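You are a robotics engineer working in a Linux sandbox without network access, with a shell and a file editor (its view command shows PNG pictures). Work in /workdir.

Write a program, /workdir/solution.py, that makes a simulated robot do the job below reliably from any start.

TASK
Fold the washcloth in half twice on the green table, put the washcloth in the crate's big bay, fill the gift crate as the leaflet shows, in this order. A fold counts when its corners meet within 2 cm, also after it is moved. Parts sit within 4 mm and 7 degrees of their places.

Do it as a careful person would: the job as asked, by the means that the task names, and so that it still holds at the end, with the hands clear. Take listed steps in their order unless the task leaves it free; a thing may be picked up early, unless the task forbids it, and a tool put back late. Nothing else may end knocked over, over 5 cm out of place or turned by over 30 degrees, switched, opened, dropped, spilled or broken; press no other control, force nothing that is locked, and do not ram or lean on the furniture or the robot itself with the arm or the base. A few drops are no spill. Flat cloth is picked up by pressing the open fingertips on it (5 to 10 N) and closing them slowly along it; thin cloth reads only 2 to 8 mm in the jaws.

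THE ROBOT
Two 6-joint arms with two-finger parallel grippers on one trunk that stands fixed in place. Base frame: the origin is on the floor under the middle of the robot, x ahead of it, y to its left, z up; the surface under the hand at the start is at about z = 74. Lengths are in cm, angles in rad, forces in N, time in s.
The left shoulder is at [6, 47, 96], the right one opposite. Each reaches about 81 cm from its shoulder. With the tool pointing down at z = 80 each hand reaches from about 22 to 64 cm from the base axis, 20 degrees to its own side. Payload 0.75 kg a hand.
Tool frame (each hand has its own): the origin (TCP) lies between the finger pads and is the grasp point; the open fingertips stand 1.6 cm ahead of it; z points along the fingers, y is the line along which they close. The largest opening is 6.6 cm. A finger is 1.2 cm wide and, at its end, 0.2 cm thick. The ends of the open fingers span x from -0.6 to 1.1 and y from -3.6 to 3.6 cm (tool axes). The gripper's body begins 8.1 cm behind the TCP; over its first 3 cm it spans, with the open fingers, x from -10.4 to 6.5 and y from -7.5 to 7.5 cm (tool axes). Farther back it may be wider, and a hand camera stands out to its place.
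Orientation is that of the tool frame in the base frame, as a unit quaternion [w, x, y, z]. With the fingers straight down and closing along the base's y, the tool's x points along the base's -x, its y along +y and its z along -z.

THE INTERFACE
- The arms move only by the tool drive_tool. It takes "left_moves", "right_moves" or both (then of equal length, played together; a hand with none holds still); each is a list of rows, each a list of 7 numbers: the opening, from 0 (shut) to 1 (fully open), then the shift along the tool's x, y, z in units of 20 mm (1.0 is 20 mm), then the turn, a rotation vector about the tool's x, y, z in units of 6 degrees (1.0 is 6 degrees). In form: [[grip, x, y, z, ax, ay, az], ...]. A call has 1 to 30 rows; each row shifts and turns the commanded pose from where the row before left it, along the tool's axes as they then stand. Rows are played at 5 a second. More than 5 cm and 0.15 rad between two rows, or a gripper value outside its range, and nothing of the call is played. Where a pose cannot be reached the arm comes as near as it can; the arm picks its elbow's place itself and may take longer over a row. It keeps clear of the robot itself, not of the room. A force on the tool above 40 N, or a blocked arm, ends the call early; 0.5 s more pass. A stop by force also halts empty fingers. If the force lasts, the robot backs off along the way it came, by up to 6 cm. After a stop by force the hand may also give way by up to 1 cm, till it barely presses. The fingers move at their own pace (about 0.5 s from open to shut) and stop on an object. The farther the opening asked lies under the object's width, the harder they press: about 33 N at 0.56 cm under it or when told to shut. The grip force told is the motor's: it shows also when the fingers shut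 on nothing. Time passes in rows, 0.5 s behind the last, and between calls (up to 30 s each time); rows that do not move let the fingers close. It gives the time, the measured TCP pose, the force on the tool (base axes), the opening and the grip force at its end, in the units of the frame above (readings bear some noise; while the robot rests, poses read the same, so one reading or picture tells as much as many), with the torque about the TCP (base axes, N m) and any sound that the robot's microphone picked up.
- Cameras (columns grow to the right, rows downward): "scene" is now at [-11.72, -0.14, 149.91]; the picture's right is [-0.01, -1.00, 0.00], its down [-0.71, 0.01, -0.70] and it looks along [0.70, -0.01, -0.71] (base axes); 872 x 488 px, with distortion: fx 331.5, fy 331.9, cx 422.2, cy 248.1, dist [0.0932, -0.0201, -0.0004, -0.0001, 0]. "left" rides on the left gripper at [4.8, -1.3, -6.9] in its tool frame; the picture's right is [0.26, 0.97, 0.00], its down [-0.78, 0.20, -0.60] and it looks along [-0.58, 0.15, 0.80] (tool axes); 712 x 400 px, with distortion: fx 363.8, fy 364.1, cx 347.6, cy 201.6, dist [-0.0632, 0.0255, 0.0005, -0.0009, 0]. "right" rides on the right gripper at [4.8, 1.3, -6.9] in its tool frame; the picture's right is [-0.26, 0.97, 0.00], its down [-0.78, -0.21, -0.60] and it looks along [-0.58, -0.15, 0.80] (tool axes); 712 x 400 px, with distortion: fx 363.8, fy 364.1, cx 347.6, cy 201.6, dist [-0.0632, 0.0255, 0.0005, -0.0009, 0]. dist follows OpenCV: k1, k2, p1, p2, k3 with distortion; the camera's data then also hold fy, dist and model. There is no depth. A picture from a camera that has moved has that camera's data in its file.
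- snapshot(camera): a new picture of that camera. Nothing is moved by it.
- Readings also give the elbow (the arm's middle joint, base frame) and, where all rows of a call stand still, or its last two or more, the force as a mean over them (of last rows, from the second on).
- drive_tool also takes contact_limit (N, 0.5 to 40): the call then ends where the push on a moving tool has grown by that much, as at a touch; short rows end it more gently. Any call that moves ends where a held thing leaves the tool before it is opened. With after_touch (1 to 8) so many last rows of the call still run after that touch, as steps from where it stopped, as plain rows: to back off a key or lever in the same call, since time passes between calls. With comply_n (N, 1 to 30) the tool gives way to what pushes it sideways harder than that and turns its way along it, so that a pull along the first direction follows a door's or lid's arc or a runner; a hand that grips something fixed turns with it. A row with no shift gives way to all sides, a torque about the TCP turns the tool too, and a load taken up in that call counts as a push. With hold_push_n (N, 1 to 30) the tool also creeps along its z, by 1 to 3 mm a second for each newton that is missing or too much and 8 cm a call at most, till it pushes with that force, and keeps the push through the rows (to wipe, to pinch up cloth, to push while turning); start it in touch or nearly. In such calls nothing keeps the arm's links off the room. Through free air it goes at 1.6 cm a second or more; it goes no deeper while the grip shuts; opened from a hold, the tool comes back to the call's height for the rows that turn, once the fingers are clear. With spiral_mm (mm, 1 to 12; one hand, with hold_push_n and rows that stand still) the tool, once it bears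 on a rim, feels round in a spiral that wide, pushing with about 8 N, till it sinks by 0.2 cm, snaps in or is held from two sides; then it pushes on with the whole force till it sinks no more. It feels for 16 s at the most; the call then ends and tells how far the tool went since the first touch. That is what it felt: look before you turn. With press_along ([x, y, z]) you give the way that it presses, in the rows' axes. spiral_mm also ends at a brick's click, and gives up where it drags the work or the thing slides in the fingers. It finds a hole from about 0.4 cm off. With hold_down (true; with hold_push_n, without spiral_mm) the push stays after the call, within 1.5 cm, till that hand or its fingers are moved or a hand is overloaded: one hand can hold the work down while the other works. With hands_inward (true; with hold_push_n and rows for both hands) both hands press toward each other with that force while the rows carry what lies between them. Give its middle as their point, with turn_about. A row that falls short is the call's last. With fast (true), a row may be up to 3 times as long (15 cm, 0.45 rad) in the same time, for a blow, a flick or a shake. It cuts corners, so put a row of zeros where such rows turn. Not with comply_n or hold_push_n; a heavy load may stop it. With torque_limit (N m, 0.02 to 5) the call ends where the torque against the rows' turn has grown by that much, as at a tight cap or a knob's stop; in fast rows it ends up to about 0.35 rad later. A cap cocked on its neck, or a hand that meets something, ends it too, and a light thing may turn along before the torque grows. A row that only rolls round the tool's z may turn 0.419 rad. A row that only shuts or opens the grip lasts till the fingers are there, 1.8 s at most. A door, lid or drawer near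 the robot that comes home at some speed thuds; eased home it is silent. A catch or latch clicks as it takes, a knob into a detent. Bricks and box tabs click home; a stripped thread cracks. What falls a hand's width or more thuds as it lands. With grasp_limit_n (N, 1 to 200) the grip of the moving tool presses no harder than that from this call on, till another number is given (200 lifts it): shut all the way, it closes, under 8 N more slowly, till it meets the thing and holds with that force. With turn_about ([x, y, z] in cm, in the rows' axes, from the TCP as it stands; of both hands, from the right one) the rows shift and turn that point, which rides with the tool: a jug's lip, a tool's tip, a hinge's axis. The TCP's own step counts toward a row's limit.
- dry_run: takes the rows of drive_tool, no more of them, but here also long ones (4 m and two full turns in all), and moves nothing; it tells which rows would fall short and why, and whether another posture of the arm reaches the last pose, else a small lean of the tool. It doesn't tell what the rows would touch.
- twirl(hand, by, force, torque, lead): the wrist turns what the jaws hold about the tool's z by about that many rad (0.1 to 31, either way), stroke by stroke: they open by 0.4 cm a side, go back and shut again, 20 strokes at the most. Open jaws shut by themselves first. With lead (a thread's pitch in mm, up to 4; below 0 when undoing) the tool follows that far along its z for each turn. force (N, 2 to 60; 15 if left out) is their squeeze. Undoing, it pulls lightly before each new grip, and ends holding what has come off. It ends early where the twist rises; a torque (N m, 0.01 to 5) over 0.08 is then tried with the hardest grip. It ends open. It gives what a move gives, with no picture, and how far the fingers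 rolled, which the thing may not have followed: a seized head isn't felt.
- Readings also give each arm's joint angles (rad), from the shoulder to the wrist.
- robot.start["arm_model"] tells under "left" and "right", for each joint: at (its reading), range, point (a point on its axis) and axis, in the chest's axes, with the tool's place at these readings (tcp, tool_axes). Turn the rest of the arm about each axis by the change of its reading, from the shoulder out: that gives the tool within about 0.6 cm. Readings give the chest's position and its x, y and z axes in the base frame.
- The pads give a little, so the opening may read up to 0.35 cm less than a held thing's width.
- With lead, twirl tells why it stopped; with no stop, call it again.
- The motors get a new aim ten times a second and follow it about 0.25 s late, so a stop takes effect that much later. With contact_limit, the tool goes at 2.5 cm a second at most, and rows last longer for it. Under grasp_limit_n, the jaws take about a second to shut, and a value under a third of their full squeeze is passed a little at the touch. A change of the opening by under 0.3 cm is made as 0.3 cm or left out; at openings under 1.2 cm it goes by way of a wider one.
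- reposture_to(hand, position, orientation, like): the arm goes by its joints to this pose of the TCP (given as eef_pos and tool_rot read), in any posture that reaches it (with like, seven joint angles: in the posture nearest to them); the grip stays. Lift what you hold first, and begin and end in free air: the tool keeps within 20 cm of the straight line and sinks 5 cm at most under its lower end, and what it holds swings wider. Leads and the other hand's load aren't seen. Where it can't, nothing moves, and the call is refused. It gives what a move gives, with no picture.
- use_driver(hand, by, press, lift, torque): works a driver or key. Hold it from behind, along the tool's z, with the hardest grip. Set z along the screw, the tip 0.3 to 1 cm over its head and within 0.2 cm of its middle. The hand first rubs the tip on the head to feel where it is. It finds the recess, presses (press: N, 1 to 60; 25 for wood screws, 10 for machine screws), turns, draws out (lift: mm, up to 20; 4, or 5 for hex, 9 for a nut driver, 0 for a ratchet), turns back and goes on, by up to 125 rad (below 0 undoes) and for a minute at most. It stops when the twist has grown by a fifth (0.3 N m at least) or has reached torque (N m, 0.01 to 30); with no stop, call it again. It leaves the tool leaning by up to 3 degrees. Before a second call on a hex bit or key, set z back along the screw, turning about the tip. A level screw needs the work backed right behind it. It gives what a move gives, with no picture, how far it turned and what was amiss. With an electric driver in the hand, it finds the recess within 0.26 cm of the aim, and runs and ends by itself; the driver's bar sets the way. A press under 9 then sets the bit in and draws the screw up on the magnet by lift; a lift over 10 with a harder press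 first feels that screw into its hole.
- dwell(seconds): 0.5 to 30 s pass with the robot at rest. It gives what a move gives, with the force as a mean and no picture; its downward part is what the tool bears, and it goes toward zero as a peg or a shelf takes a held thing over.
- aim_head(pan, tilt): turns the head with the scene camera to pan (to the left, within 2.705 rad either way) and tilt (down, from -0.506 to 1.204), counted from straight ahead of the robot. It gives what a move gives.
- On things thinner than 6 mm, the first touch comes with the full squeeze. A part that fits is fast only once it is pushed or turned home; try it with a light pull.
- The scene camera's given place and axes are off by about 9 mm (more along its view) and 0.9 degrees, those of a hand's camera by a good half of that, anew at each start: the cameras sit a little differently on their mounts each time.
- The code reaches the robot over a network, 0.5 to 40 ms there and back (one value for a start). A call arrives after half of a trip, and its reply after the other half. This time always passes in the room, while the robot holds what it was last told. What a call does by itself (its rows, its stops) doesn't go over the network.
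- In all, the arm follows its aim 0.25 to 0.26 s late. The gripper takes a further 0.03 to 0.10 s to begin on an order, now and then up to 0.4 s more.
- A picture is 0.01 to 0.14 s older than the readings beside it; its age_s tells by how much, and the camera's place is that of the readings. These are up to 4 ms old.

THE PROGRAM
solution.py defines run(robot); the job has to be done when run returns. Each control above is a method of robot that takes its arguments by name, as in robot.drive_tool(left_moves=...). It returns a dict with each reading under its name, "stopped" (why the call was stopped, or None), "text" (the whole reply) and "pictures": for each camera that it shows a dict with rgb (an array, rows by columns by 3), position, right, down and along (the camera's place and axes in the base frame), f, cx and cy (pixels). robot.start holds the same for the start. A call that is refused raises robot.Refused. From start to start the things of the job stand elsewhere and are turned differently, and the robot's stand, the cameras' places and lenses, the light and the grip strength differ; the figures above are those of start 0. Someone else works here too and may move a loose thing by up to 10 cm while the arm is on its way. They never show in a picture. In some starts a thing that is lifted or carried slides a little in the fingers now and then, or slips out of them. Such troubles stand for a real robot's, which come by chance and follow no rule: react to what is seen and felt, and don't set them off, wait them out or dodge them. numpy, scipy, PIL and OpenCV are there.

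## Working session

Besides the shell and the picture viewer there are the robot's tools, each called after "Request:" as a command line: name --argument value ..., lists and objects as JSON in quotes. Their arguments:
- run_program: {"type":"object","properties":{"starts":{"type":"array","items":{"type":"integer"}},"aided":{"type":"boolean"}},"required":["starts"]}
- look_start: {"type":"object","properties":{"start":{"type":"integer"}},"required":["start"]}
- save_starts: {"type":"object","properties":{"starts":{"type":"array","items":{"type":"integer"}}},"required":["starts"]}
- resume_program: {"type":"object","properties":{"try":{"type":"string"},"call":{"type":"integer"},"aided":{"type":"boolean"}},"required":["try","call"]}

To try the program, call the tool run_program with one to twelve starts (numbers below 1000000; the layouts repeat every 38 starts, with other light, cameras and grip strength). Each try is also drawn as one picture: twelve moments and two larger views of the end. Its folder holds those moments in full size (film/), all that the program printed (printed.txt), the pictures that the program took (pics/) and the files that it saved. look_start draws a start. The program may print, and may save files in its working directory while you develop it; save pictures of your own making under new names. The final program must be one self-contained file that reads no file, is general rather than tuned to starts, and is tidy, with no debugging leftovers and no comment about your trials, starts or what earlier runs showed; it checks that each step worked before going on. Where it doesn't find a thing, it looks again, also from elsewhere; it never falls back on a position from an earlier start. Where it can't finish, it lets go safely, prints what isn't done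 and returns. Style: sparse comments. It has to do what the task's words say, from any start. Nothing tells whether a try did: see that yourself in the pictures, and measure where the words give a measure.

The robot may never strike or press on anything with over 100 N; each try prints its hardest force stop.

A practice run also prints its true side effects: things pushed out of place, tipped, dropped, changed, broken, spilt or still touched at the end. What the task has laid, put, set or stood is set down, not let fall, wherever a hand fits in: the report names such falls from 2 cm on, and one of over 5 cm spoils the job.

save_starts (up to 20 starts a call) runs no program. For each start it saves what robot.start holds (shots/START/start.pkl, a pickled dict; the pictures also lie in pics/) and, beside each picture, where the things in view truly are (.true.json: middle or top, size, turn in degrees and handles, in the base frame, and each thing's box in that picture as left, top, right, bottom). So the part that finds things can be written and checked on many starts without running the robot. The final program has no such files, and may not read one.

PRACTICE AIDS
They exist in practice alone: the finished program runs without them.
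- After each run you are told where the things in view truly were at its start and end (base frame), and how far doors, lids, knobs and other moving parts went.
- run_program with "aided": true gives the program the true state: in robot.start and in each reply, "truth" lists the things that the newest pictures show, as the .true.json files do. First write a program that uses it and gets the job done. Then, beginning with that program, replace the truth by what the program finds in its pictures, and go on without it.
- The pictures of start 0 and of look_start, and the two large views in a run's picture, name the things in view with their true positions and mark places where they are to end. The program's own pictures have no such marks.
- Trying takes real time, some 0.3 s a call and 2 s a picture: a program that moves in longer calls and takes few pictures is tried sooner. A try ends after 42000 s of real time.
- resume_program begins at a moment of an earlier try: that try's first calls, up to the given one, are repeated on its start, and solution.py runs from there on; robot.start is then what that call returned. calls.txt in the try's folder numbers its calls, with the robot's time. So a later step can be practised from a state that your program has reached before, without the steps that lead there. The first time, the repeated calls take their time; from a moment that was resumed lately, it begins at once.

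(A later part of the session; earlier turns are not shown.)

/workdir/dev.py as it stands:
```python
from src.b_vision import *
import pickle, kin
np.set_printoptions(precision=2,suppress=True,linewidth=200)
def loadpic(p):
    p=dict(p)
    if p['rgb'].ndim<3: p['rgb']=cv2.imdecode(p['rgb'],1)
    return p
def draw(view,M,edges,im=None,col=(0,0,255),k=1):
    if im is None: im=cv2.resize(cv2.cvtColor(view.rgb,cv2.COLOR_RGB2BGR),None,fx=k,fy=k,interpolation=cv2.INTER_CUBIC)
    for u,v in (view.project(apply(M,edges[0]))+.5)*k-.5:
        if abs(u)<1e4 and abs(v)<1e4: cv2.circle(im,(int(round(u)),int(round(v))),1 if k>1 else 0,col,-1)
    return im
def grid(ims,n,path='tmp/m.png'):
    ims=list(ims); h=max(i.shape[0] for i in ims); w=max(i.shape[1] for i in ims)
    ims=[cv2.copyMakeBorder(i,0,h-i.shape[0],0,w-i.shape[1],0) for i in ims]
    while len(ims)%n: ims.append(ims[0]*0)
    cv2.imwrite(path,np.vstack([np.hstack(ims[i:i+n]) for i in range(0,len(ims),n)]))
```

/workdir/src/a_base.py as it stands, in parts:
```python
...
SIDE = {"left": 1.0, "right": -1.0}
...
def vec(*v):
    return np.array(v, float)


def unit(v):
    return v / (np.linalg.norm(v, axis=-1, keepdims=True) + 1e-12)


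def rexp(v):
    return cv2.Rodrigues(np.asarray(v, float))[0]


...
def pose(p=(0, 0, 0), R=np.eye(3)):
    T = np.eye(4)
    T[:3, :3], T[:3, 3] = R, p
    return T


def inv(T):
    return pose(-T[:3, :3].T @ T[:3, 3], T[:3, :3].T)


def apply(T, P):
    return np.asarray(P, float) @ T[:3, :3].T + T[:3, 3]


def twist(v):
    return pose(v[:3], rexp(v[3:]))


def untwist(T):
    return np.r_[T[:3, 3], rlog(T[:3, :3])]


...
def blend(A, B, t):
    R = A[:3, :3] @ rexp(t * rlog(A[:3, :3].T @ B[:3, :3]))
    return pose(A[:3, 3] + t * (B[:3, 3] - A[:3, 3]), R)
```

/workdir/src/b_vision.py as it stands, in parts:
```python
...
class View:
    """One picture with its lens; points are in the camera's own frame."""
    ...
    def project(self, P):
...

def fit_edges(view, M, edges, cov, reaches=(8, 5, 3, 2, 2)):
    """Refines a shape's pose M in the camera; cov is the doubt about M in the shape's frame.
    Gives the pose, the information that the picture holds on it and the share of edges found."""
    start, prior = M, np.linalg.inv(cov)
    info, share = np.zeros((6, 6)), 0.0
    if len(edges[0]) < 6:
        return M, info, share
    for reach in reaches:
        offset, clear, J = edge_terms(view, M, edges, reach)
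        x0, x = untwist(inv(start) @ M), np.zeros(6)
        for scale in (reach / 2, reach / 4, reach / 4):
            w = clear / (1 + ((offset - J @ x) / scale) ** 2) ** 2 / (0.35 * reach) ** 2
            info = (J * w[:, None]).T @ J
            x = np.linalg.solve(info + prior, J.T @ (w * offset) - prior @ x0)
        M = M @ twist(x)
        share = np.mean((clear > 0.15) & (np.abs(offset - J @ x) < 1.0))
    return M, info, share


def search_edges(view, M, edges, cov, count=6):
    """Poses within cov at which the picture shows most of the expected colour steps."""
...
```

```bash
cd /workdir; python3 - <<'EOF'
import json,numpy as np
acc={}
for s in range(38):
    t=json.load(open(f'shots/{s}/pics/000_scene.true.json'))['things']
    r=[x for x in t if x['name']=='divider rack']
    if not r: continue
    r=r[0]; a=np.radians(r['yaw']); k=0
    for x in t:
        if x['name'] in('long divider','short divider','gift card'):
            d=np.array(x['centre'][:2])-r['centre'][:2]; acc.setdefault((x['name'],k),[]).append([d@[np.cos(a),np.sin(a)],d@[-np.sin(a),np.cos(a)]]); k+=1
for k,v in acc.items(): print(k,np.mean(v,0).round(2),np.std(v,0).round(2))
EOF
cat > src/c_robot.py <<'EOF'
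from src.b_vision import *


# Arms

LOW = vec(-3.054, -1.815, 0.035, -3.054, -1.833, -3.054)
HIGH = vec(3.054, 1.222, 3.107, 3.054, 2.199, 3.054)
EASY_LOW = vec(-1.7, -1.3, 0.5, -1.7, 0.3, -2.93)
EASY_HIGH = vec(1.7, 1.15, 2.8, 1.7, 2.12, 2.93)
UPPER, FORE, HAND = vec(5.955, 0, 30), 30.0, 19.97
OPEN = 6.6
FINGER_LINES = (((0.877, 0.244, 1.45), (1.62, 1.802, -2.2)), ((0.3, -0.016, 1.516), (-0.3, -0.013, 1.494)),
                ((-0.139, -0.005, 1.45), (-1.956, 0.496, -3.6)))
FINGER_HULLS = (
    [(0.85, -0.02, 1.55), (0.85, 0.25, 1.55), (-0.2, -0.02, 1.55), (-0.2, 0.25, 1.55), (1.7, 1.95, -2.5),
     (1.9, 0.45, -3.6), (1.9, 2.3, -3.6), (-2.6, 0.6, -5.4), (-2.6, 2.3, -5.4)],
    [(x, y, z) for y in (0.45, 2.35) for x, z in ((1.9, -3.6), (2.6, -4.35), (2.9, -5.2), (2.7, -6.2), (-2.6, -6.2))])


class Trouble(Exception):
    pass


def shoulder(name):
    return vec(6, 47 * SIDE[name], 96)


def links(name, q):
    s = -SIDE[name]
    T = pose(shoulder(name), rexp(Z * s * q[0]))
    out = [T]
    for p, turn in ((0 * Z, Y * q[1]), (UPPER, Y * q[2]), (FORE * Z, Z * s * q[3]), (0 * Z, Y * q[4]),
                    (HAND * Z, Z * s * q[5])):
        T = T @ pose(p, rexp(turn))
        out.append(T)
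    return out


def forward(name, q):
    return links(name, q)[-1]


def inverse(name, T):
    s = -SIDE[name]
    w = T[:3, 3] - HAND * T[:3, 2] - shoulder(name)
    upper, bend = np.linalg.norm(UPPER), np.arctan2(UPPER[0], UPPER[2])
    c = (w @ w - upper ** 2 - FORE ** 2) / (2 * upper * FORE)
    elbow = np.arccos(np.clip(c, -1, 1))
    lean = np.arctan2(np.hypot(w[0], w[1]), w[2]) - np.arctan2(FORE * np.sin(elbow), upper + FORE * np.cos(elbow))
    pan = np.arctan2(w[1], w[0])
    W = (rexp(Z * pan) @ rexp(Y * (lean + elbow))).T @ T[:3, :3]
    return vec(s * pan, lean - bend, elbow + bend, s * np.arctan2(W[1, 2], W[0, 2]),
               np.arccos(np.clip(W[2, 2], -1, 1)), s * np.arctan2(W[2, 1], -W[2, 0]))


def slopes(f, n, h=1e-4):
    """Twist of the pose f(x), in its own frame, for each part of x near 0."""
    back = inv(f(np.zeros(n)))
    return np.array([untwist(back @ f(h * e)) for e in np.eye(n)]).T / h


class Arm:
    """An arm whose poses are true ones: the readings' errors, once estimated, are taken out."""

    def __init__(self, name):
        self.name, self.side = name, SIDE[name]
        self.error = np.zeros(12)
        along, right = unit(vec(-0.577, 0.153 * self.side, 0.802)), unit(vec(0.256 * self.side, 0.967, 0))
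        down = unit(np.cross(along, right))
        self.mount = pose((4.76, -1.26 * self.side, -7.0), np.c_[np.cross(down, along), down, along])
        self.way, self.trim = np.zeros(6), np.zeros(6)
        self.opening = OPEN
        self.q = self.aim = self.command = self.width = self.force = None
        self.lost = True

    def read(self, reply):
        q = np.delete(np.array(reply[self.name + "_joint angles"], float), 2)
        T = forward(self.name, q)
        J = T[:3, :3] @ slopes(lambda d: forward(self.name, q + d), 6)[:3]
        self.q = q + J.T @ np.linalg.solve(J @ J.T + 100 * np.eye(3), reply[self.name + "_eef_pos"] - T[:3, 3])
        self.width = reply[self.name + "_grip_width"]
        self.force = np.array(reply[self.name + "_wrist_force"], float)

    def base(self, error):
        return pose(shoulder(self.name)) @ twist(error[:6]) @ pose(-shoulder(self.name))

    def tool(self, q=None, error=None):
        error = self.error if error is None else error
        return self.base(error) @ forward(self.name, (self.q if q is None else q) + error[6:])

    def camera(self):
        return self.tool() @ self.mount

    def target(self):
        return self.tool(self.aim)

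    def joints(self, T):
        return inverse(self.name, inv(self.base(self.error)) @ T) - self.error[6:]

    def reaches(self, T, spare=0.0):
        q = self.joints(T)
        return bool((q > EASY_LOW + spare).all() and (q < EASY_HIGH - spare).all())

    def order(self, q):
        """The pose to command so that the joints, with their sag and friction, come to q."""
        reach = np.linalg.norm((links(self.name, q)[3][:3, 3] - shoulder(self.name))[:2])
        sag = vec(0, -0.45 * reach, -5.5, 0, -3, 0)
        friction = vec(1.6, 0.8 + 0.23 * reach, 5.3, 2.6, 3.5, 2.0)
        self.way = np.where(np.abs(q - self.aim) > 7e-4, np.sign(q - self.aim), self.way)
        self.aim = q
        return forward(self.name, np.clip(q + (sag + friction * self.way) / 1000 + self.trim, LOW + 0.02, HIGH - 0.02))

    def line(self, *poses, step=3.0, turn=0.1):
        """Joint angles, a row apart, along straight lines through the poses."""
        path, A = [], self.target()
        for B in poses:
            d = untwist(inv(A) @ B)
            n = int(max(np.linalg.norm(d[:3]) / step, np.linalg.norm(d[3:]) / turn)) + 1
            path += [self.joints(blend(A, B, (i + 1) / n)) for i in range(n)]
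            A = B
        steps = np.abs(np.diff([self.aim, *path], axis=0))
        if steps.max() > 0.6 or np.min(path, 0)[2] < 0.25 or (np.abs(np.array(path)[:, [3, 5]]) > 3.03).any():
            raise Trouble(f"the {self.name} arm cannot follow a path")
        return path

    def swing(self, goal, start=None, step=3.0, turn=0.1):
        """Joint angles, a row apart, as the joints turn evenly to those of goal."""
        start = self.aim if start is None else start
        T = [self.tool(start + (goal - start) * t) for t in np.linspace(0, 1, 7)]
        d = np.array([untwist(inv(a) @ b) for a, b in zip(T, T[1:])])
        n = int(6 * max(np.linalg.norm(d[:, :3], axis=1).max() / step, np.linalg.norm(d[:, 3:], axis=1).max() / turn))
        return [start + (goal - start) * t for t in np.linspace(0, 1, n + 2)[1:]]

    def finger_points(self, points, width=None):
        half = Y * (self.width if width is None else width) / 2
        return [(np.array(points, float) + half) * (1, s, 1) for s in (-1, 1)]

    def mask_fingers(self, view):
        mask = np.zeros((view.h, view.w), np.uint8)
        for hull in FINGER_HULLS:
            for P in self.finger_points(hull):
                C = apply(inv(self.mount), P)
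                C[:, 2] = np.maximum(C[:, 2], 0.3)
                C = (C[:, None] + np.linspace(0, 1, 9)[:, None, None, None] * (C[None] - C[:, None])).reshape(-1, 3)
                uv = view.project(C[np.hypot(C[:, 0], C[:, 1]) < 1.7 * C[:, 2]])
                if len(uv) > 2:
                    cv2.fillConvexPoly(mask, cv2.convexHull(uv.round().astype(np.int32)), 1)
        view.free = cv2.dilate(mask, np.ones((7, 7), np.uint8)) == 0

    def fit_mount(self, view):
        """Finds how the camera sits on the hand from the outline of the open fingers."""
        P, D, step = [], [], []
        for (a, b), n, sign in zip(np.array(FINGER_LINES), (30, 8, 30), (-1, 1, 1)):
            for s, p in zip((-1, 1), self.finger_points(a + np.linspace(0.03, 1, n)[:, None] * (b - a))):
                P.append(p)
                D.append(np.tile(unit(b - a) * (1, s, 1), (n, 1)))
                step.append(np.full((n, 3), 60.0 * s * sign))
        edges = np.vstack(P), np.vstack(D), np.vstack(step)
        J = slopes(lambda d: inv(self.mount @ twist(d)), 6)
        cov = J @ np.diag(vec(0.4, 0.4, 0.65, 0.006, 0.006, 0.006) ** 2) @ J.T
        nominal = inv(self.mount)
        fits = [fit_edges(view, M, edges, cov) for M in search_edges(view, nominal, edges, cov)]
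        M, _, share = max(fits, key=lambda fit: fit[2])
        if share > 0.7:
            self.mount = inv(fit_edges(view, M, edges, cov, (2, 1.5, 1), nominal)[0])
        return share > 0.7


class Body:
    """Both arms and the cameras."""

    def __init__(self, robot):
        self.robot = robot
        self.left, self.right = self.arms = Arm("left"), Arm("right")
        for arm in self.arms:
            arm.read(robot.start)
            arm.aim, arm.command = arm.q, forward(arm.name, arm.q)

    def call(self, control, **arguments):
        reply = getattr(self.robot, control)(**arguments)
        for arm in self.arms:
            arm.read(reply)
        return reply

    def look(self, arm=None):
        name = arm.name if arm else "scene"
        view = View(self.robot.snapshot(camera=name)["pictures"][name])
        if arm:
            arm.mask_fingers(view)
        return view

    def anchor(self, arm):
        """Rows are relative; a move by the joints tells again where the commanded pose lies."""
        arm.aim, arm.trim = arm.q, np.zeros(6)
        T = arm.order(arm.q)
        x, y, z, w = Rotation.from_matrix(T[:3, :3]).as_quat().tolist()
        try:
            self.call("reposture_to", hand=arm.name, position=T[:3, 3].tolist(), orientation=[w, x, y, z])
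        except self.robot.Refused:
            return
        arm.command, arm.lost = T, False

    def play(self, paths, openings=None, **options):
        """Plays joint paths of one or both arms together. Gives why it stopped early, or None."""
        count = max(map(len, paths.values()))
        for first in range(0, count, 30):
            moves = {}
            for arm, path in paths.items():
                rows = moves[arm.name + "_moves"] = []
                for i in range(first, min(first + 30, count)):
                    if openings and arm in openings:
                        arm.opening = openings[arm][min(i, len(openings[arm]) - 1)]
                    T = arm.order(path[min(i, len(path) - 1)])
                    d = untwist(inv(arm.command) @ T)
                    d /= max(1, np.linalg.norm(d[:3]) / 4.9, np.linalg.norm(d[3:]) / 0.148)
                    arm.command = arm.command @ twist(d)
                    rows.append(np.r_[np.clip(arm.opening / OPEN, 0, 1), d[:3] / 2, d[3:] / np.radians(6)].tolist())
            stopped = self.call("drive_tool", **moves, **options)["stopped"]
            for arm in paths:
                if stopped or np.abs(arm.q - arm.aim).max() > 0.15:
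                    arm.aim, arm.command, arm.lost = arm.q, forward(arm.name, arm.q), True
                    stopped = stopped or "fell short"
            if stopped:
                return stopped
        return None

    def go(self, arm, *poses, step=3.0, turn=0.1):
        return self.play({arm: arm.line(*poses, step=step, turn=turn)})

    def settle(self, goals, within=0.1, tries=4):
        """In free air, trims the commands until the tools rest at their goals."""
        for _ in range(tries):
            paths = {}
            for arm, T in goals.items():
                miss = untwist(inv(arm.tool()) @ T)
                if np.linalg.norm(miss[:3]) + 8 * np.linalg.norm(miss[3:]) > within:
                    arm.trim = np.clip(arm.trim + np.clip(arm.aim - arm.q, -0.02, 0.02), -0.04, 0.04)
                    arm.aim = arm.q
                    paths[arm] = arm.line(T)
            if not paths or self.play(paths):
                return

    def grip(self, arm, opening, rows=2, **options):
        return self.play({arm: [arm.aim] * rows}, {arm: [opening]}, **options)
EOF
python3 - <<'EOF'
s=open('/workdir/src/b_vision.py').read()
s=s.replace("""def fit_edges(view, M, edges, cov, reaches=(8, 5, 3, 2, 2)):
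    \"\"\"Refines a shape's pose M in the camera; cov is the doubt about M in the shape's frame.""","""def fit_edges(view, M, edges, cov, reaches=(8, 5, 3, 2, 2), expected=None):
    \"\"\"Refines a shape's pose M in the camera; cov is the doubt about the expected pose, in the shape's frame.""")
s=s.replace("start, prior = M, np.linalg.inv(cov)","start, prior = M if expected is None else expected, np.linalg.inv(cov)")
open('/workdir/src/b_vision.py','w').write(s)
EOF
cat > t10.py <<'EOF'
from dev import *
from src.c_robot import *
mounts=pickle.load(open('tmp/mounts.pkl','rb'))
ims=[]
for s in (2,5):
  log=pickle.load(open(f'runs/007_start{s}/log.pkl','rb'))[1]
  for h in SIDE:
    a=Arm(h); f=[e for e in log if e[0]=='f' and e[1]==h]
    a.read(f[0][2]); ok=a.fit_mount(View(loadpic(f[0][3]))); d=untwist(inv(mounts[(s,h)])@a.mount); print(ok,d[:3],np.degrees(d[3:]))
    for e in (f[0],f[2],f[3]):
        a.read(e[2]); v=View(loadpic(e[3])); a.mask_fingers(v)
        im=cv2.cvtColor(v.rgb,cv2.COLOR_RGB2BGR); im[~v.free,2]=120; ims.append(cv2.resize(im,None,fx=.6,fy=.6,interpolation=cv2.INTER_AREA))
grid(ims,3)
EOF
python3 t10.py
```

```text
('long divider', 0) [0.01 4.51] [0.04 0.03]
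('short divider', 1) [-3.19 -0.  ] [0.04 0.04]
('short divider', 2) [-3.19 -4.5 ] [0.04 0.04]
('gift card', 3) [ 7.21 -2.19] [0.04 0.04]
True [0. 0. 0.] [-0.01 -0.01  0.01]
True [-0.01  0.    0.  ] [0.02 0.04 0.  ]
True [0.   0.01 0.  ] [ 0.03 -0.01  0.02]
True [-0.  0. -0.] [ 0.03  0.03 -0.01]
```

View /workdir/tmp/m.png

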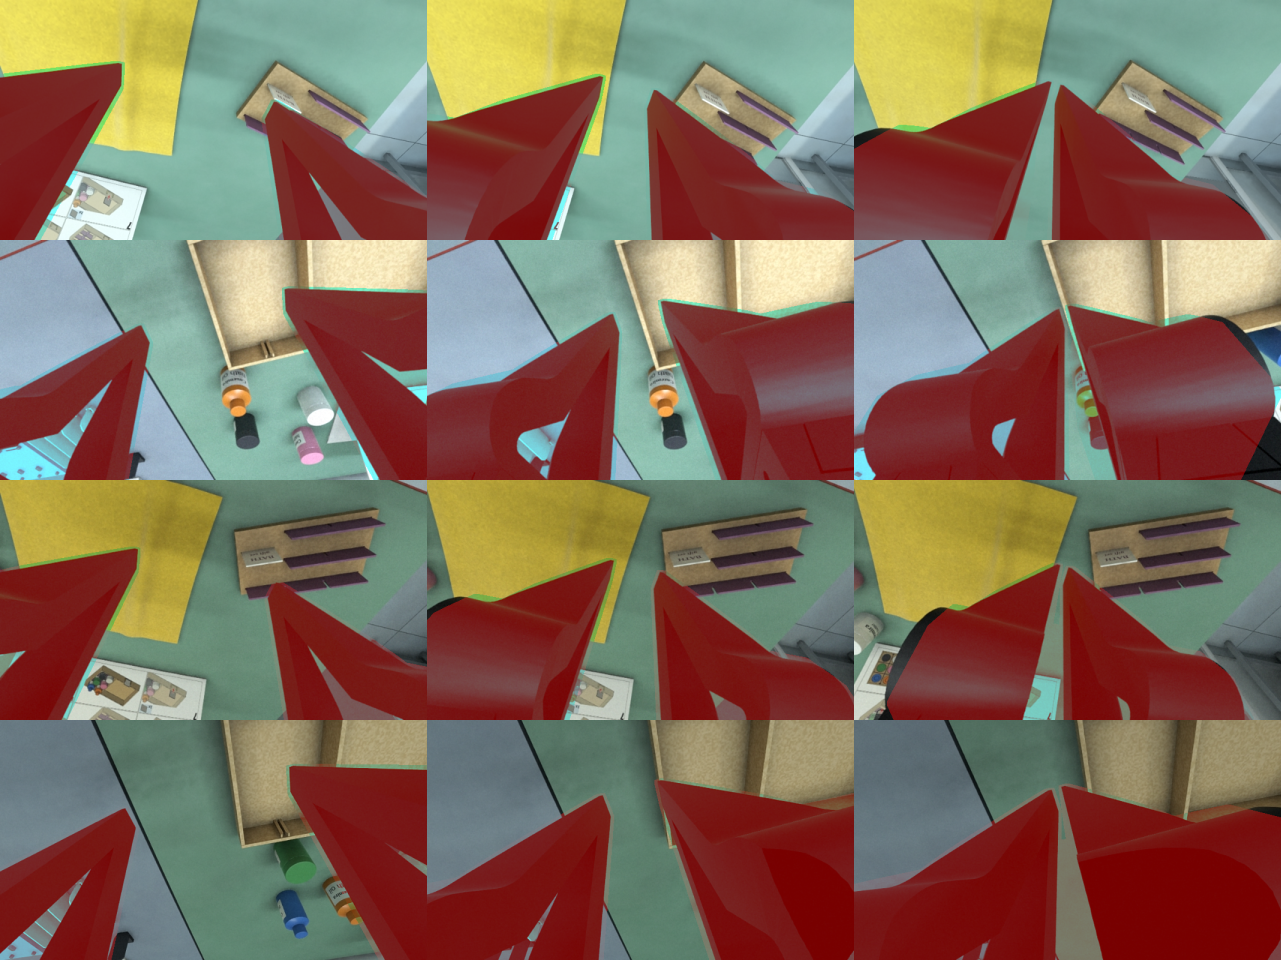

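```bash
cd /workdir && ls && wc -l src/*.py
```

```text
build0.sh
dev.py
kin.py
lib0.py
m_cal.py
m_fr.py
pics
runs
shots
solution.py
src
start0
t1.py
t10.py
t2.py
t3.py
t4.py
t5.py
t6.py
t7.py
t8.py
t9.py
tmp
   67 src/a_base.py
  239 src/b_vision.py
  244 src/c_robot.py
  550 total
```

```bash
cd /workdir && cat src/a_base.py src/b_vision.py
```

```text
import numpy as np
import cv2
from scipy.spatial.transform import Rotation

TABLE = 74.0
DOWN = np.diag([-1.0, 1.0, -1.0])
SIDE = {"left": 1.0, "right": -1.0}
X, Y, Z = np.eye(3)


def vec(*v):
    return np.array(v, float)


def unit(v):
    return v / (np.linalg.norm(v, axis=-1, keepdims=True) + 1e-12)


def rexp(v):
    return cv2.Rodrigues(np.asarray(v, float))[0]


def rlog(R):
    return Rotation.from_matrix(R).as_rotvec()


def rx(deg):
    return rexp(X * np.radians(deg))


def ry(deg):
    return rexp(Y * np.radians(deg))


def rz(deg):
    return rexp(Z * np.radians(deg))


def pose(p=(0, 0, 0), R=np.eye(3)):
    T = np.eye(4)
    T[:3, :3], T[:3, 3] = R, p
    return T


def inv(T):
    return pose(-T[:3, :3].T @ T[:3, 3], T[:3, :3].T)


def apply(T, P):
    return np.asarray(P, float) @ T[:3, :3].T + T[:3, 3]


def twist(v):
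    return pose(v[:3], rexp(v[3:]))


def untwist(T):
    return np.r_[T[:3, 3], rlog(T[:3, :3])]


def shifted(T, d):
    return pose(T[:3, 3] + d, T[:3, :3])


def blend(A, B, t):
    R = A[:3, :3] @ rexp(t * rlog(A[:3, :3].T @ B[:3, :3]))
    return pose(A[:3, 3] + t * (B[:3, 3] - A[:3, 3]), R)
from src.a_base import *


# Pictures and edge fitting

PAINT = {
    "table": ((112, 156, 135),) * 2,
    "wood": ((208, 180, 135), (128, 96, 58)),
    "rack": ((165, 132, 95), (100, 76, 50)),
    "purple": ((118, 76, 116), (68, 38, 64)),
    "card": ((225, 222, 212), (165, 160, 150)),
    "brass": ((190, 150, 45), (105, 80, 22)),
    "cloth": ((222, 196, 62), (170, 145, 40)),
    "orange": ((235, 140, 55), (170, 90, 25)),
    "blue": ((75, 120, 200), (35, 70, 140)),
    "pink": ((232, 150, 190), (165, 95, 125)),
    "green": ((80, 165, 95), (42, 105, 55)),
    "white": ((232, 236, 238), (165, 170, 168)),
    "black": ((62, 66, 72), (28, 31, 33)),
    "finger": ((30, 32, 32),) * 2,
}


class View:
    """One picture with its lens; points are in the camera's own frame."""

    def __init__(self, picture):
        self.rgb = np.ascontiguousarray(picture["rgb"][..., :3])
        self.h, self.w = self.rgb.shape[:2]
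        self.f = vec(picture["f"], picture.get("fy", picture["f"]))
        self.c = vec(picture["cx"], picture["cy"]) - 0.5
        self.dist = np.array(picture.get("dist", np.zeros(5)), float)
        U, _, V = np.linalg.svd(np.array([picture["right"], picture["down"], picture["along"]], float).T)
        self.told = pose(picture["position"], U @ V)
        self.img = self.rgb.astype(np.float32)
        self.free = np.ones((self.h, self.w), bool)

    def project(self, P):
        P = np.asarray(P, float)
        n = P[..., :2] / np.maximum(P[..., 2:], 1e-3)
        r2 = np.minimum((n * n).sum(-1), 3.0)
        k1, k2, p1, p2, k3 = self.dist
        x, y = np.clip(n[..., 0], -2, 2), np.clip(n[..., 1], -2, 2)
        skew = np.stack([2 * p1 * x * y + p2 * (r2 + 2 * x * x), p1 * (r2 + 2 * y * y) + 2 * p2 * x * y], -1)
        return (n * (1 + r2 * (k1 + r2 * (k2 + r2 * k3)))[..., None] + skew) * self.f + self.c

    def rays(self, uv):
        uv = np.asarray(uv, float)
        d = np.concatenate([(uv - self.c) / self.f, np.ones(uv.shape[:-1] + (1,))], -1)
        for _ in range(8):
            d[..., :2] += 0.9 * (uv - self.project(d)) / self.f
        return unit(d)

    def sees(self, uv, margin=3):
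        u, v = uv[..., 0], uv[..., 1]
        inside = (u > margin) & (v > margin) & (u < self.w - 1 - margin) & (v < self.h - 1 - margin)
        return inside & self.free[np.clip(v, 0, self.h - 1).astype(int), np.clip(u, 0, self.w - 1).astype(int)]

    def sample(self, uv, img=None):
        img = self.img if img is None else img
        flat = np.asarray(uv, np.float32).reshape(-1, 2)
        n = len(flat)
        grid = np.zeros((-(-max(n, 1) // 512) * 512, 2), np.float32)
        grid[:n] = flat
        out = cv2.remap(img, grid.reshape(-1, 512, 2), None, cv2.INTER_LINEAR, borderMode=cv2.BORDER_REPLICATE)
        return out.reshape((-1,) + img.shape[2:])[:n].reshape(uv.shape[:-1] + img.shape[2:])


class Shape:
    """Boxes (x0, x1, y0, y1, z0, z1, paint) and upright cylinders (radius, z0, z1, paint)."""

    def __init__(self, boxes=(), tubes=(), step=0.5):
        self.boxes, self.tubes = list(boxes), list(tubes)
        P, D = [np.zeros((0, 3))], [np.zeros((0, 3))]
        for box in self.boxes:
            span = np.reshape(box[:6], (3, 2)).astype(float)
            for a in range(3):
                length = span[a, 1] - span[a, 0]
                n = max(1, int(round(length / step)))
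                for u in span[(a + 1) % 3]:
                    for v in span[(a + 2) % 3]:
                        p = np.zeros((n, 3))
                        p[:, a] = span[a, 0] + (np.arange(n) + 0.5) * length / n
                        p[:, (a + 1) % 3], p[:, (a + 2) % 3] = u, v
                        P.append(p)
                        D.append(np.tile(np.eye(3)[a], (n, 1)))
        for r, z0, z1, _ in self.tubes:
            a = np.linspace(0, 2 * np.pi, int(2 * np.pi * r / step) + 1)[1:]
            for z in (z0, z1):
                P.append(np.c_[r * np.cos(a), r * np.sin(a), np.full(len(a), z)])
                D.append(np.c_[-np.sin(a), np.cos(a), 0 * a])
        self.P, self.D, self.step = np.vstack(P), np.vstack(D), step

    def edges(self, eye):
        P, D = [self.P], [self.D]
        for r, z0, z1, _ in self.tubes:
            d = np.hypot(eye[0], eye[1])
            z = np.arange(z0 + self.step / 2, z1, self.step)
            for s in (-1, 1) if d > r else ():
                a = np.arctan2(eye[1], eye[0]) + s * np.arccos(r / d)
                P.append(np.c_[np.full(len(z), r * np.cos(a)), np.full(len(z), r * np.sin(a)), z])
                D.append(np.tile(Z, (len(z), 1)))
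        return np.vstack(P), np.vstack(D)

    def hits(self, o, d):
        """Yields depth, face axis and paint of each solid along the rays."""
        d = np.where(np.abs(d) < 1e-9, 1e-9, d)
        for box in self.boxes:
            a, b = (np.array(box[0:6:2]) - o) / d, (np.array(box[1:6:2]) - o) / d
            near = np.minimum(a, b)
            t = near.max(1)
            yield np.where((t < np.maximum(a, b).min(1)) & (t > 0), t, np.inf), near.argmax(1), box[6]
        for r, z0, z1, paint in self.tubes:
            A, B = (d[:, :2] ** 2).sum(1), d[:, :2] @ o[:2]
            disc = B * B - A * (o[:2] @ o[:2] - r * r)
            root = np.sqrt(np.maximum(disc, 0))
            a, b = (z0 - o[2]) / d[:, 2], (z1 - o[2]) / d[:, 2]
            side, cap = (-B - root) / A, np.minimum(a, b)
            t = np.maximum(side, cap)
            hit = (disc > 0) & (t > 0) & (t < np.minimum((root - B) / A, np.maximum(a, b)))
            yield np.where(hit, t, np.inf), np.where(cap > side, 2, 0), paint


def cast(camera, rays, scene):
    """Depth, expected colour and index of the thing that each ray meets first."""
    down = (rays @ camera[:3, :3].T)[:, 2]
    depth = np.where(down < -1e-3, (TABLE - camera[2, 3]) / np.minimum(down, -1e-3), 1e3) + 0.02
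    colour = np.tile(vec(*PAINT["table"][0]), (len(rays), 1))
    index = np.full(len(rays), -1)
    for k, (shape, T) in enumerate(scene):
        M = inv(T) @ camera
        for t, axis, paint in shape.hits(M[:3, 3], rays @ M[:3, :3].T):
            m = t < depth
            depth[m], index[m] = t[m], k
            colour[m] = np.array(PAINT[paint])[(axis[m] != 2).astype(int)]
    return depth, colour, index


def image_normals(view, P, D):
    uv = view.project(P)
    t = unit(view.project(P + 0.01 * D) - uv)
    return uv, np.stack([-t[:, 1], t[:, 0]], -1)


def visible_edges(view, camera, shape, T, others=(), margin=3):
    """Edge points of a shape that should show, with the colour step across each."""
    M = inv(camera) @ T
    P, D = shape.edges(inv(M)[:3, 3])
    C = apply(M, P)
    uv, n = image_normals(view, C, D @ M[:3, :3].T)
    m = (C[:, 2] > 2) & (view.sees(uv, margin) | (margin < 0))
    P, D, C, uv, n = P[m], D[m], C[m], uv[m], n[m]
    scene = [(shape, T), *others]
    (d0, c0, i0), (d1, c1, i1) = (cast(camera, view.rays(uv + s * 0.4 * n), scene) for s in (-1, 1))
    far = np.linalg.norm(C, axis=1)
    slack = 0.25 + 0.015 * far
    own = ((i0 == 0) & (np.abs(d0 - far) < slack)) | ((i1 == 0) & (np.abs(d1 - far) < slack))
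    m = own & (np.minimum(d0, d1) > far - slack) & (np.linalg.norm(c1 - c0, axis=1) > 25)
    return P[m], D[m], (c1 - c0)[m]


def find_steps(view, uv, n, step, reach):
    """Offset along each normal to the expected colour step, and how clear it is."""
    s = np.arange(-reach - 2, reach + 2.01, 0.5)
    line = uv[:, None] + s[:, None] * n[:, None]
    t = np.stack([n[:, 1], -n[:, 0]], -1)[:, None]
    profile = sum(view.sample(line + k * t) for k in (-2, -1, 0, 1, 2)) / 5
    slope = profile[:, 3:] + profile[:, 2:-1] - profile[:, 1:-2] - profile[:, :-3]
    s = (s[1:-2] + s[2:-1]) / 2
    size = np.linalg.norm(step, axis=1)
    along = np.einsum("ijk,ik->ij", slope, step / size[:, None])
    g = (along - 0.5 * np.sqrt(np.maximum((slope ** 2).sum(-1) - along ** 2, 0))) / size[:, None]
    peak = (g[:, 1:-1] >= g[:, :-2]) & (g[:, 1:-1] > g[:, 2:])
    merit = np.where(peak, np.minimum(g[:, 1:-1], 0.6) * np.exp(-0.7 * (s[1:-1] / reach) ** 2), -1)
    i, k = np.arange(len(uv)), merit.argmax(1) + 1
    a, b, c = along[i, k - 1], along[i, k], along[i, k + 1]
    offset = s[k] + 0.5 * np.clip(0.5 * (a - c) / np.minimum(a - 2 * b + c, -1e-6), -1, 1)
    good = (merit.max(1) > 0) & view.sees(uv + offset[:, None] * n)
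    return offset, np.where(good, np.clip((g[i, k] - 0.06) / 0.25, 0, 1), 0)


def edge_terms(view, M, edges, reach):
    """Pixel offsets of the edges, their weights, and their slopes against a twist of the shape."""
    P, D, step = edges
    R = M[:3, :3]
    C = apply(M, P)
    uv, n = image_normals(view, C, D @ R.T)
    offset, clear = find_steps(view, uv, n, step, reach)
    G = np.stack([((view.project(C + 0.01 * R[:, a]) - uv) * n).sum(1) * 100 for a in range(3)], -1)
    return offset, clear, np.c_[G, np.cross(P, G)]


def fit_edges(view, M, edges, cov, reaches=(8, 5, 3, 2, 2), expected=None):
    """Refines a shape's pose M in the camera; cov is the doubt about the expected pose, in the shape's frame.
    Gives the pose, the information that the picture holds on it and the share of edges found."""
    start, prior = M if expected is None else expected, np.linalg.inv(cov)
    info, share = np.zeros((6, 6)), 0.0
    if len(edges[0]) < 6:
        return M, info, share
    for reach in reaches:
        offset, clear, J = edge_terms(view, M, edges, reach)
        x0, x = untwist(inv(start) @ M), np.zeros(6)
        for scale in (reach / 2, reach / 4, reach / 4):
            w = clear / (1 + ((offset - J @ x) / scale) ** 2) ** 2 / (0.35 * reach) ** 2
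            info = (J * w[:, None]).T @ J
            x = np.linalg.solve(info + prior, J.T @ (w * offset) - prior @ x0)
        M = M @ twist(x)
        share = np.mean((clear > 0.15) & (np.abs(offset - J @ x) < 1.0))
    return M, info, share


def search_edges(view, M, edges, cov, count=6):
    """Poses within cov at which the picture shows most of the expected colour steps."""
    rng = np.random.default_rng(0)
    pick = rng.permutation(len(edges[0]))[:160]
    P, D, step = (e[pick] for e in edges)
    _, n = image_normals(view, apply(M, P), D @ M[:3, :3].T)
    step = unit(step).astype(np.float32)
    root = np.linalg.cholesky(cov)
    spread = np.median(np.std([view.project(apply(M @ twist(root @ z), P)) for z in rng.normal(size=(20, 6))], 0))
    zs = rng.normal(size=(2500, 6)) * 1.2
    for blur, width in ((spread / 5, 0.3), (spread / 9, 0.15), (spread / 16, 0.07), (spread / 25, 0)):
        blur = max(blur, 1.0)
        soft = cv2.GaussianBlur(view.img, (0, 0), blur * 0.7)
        x = zs @ root.T
        C = np.einsum("kij,nj->kni", Rotation.from_rotvec(x[:, 3:]).as_matrix(), P) + x[:, None, :3]
        uv = view.project(apply(M, C))
        g = view.sample(uv + blur * n, soft) - view.sample(uv - blur * n, soft)
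        along = (g * step).sum(-1)
        match = np.clip(along - 0.5 * np.sqrt(np.maximum((g * g).sum(-1) - along ** 2, 0)), -15, 40) / 40
        score = (match * view.sees(uv)).mean(1) - 0.002 * (zs * zs).sum(1)
        zs = zs[np.argsort(-score)]
        if width:
            zs = np.vstack([zs[:40], np.repeat(zs[:40], 25, 0) + width * rng.normal(size=(1000, 6))])
    keep = [zs[0]]
    for z in zs[1:200]:
        if len(keep) < count and min(np.linalg.norm(z - k) for k in keep) > 0.8:
            keep.append(z)
    return [M @ twist(root @ z) for z in keep]
```

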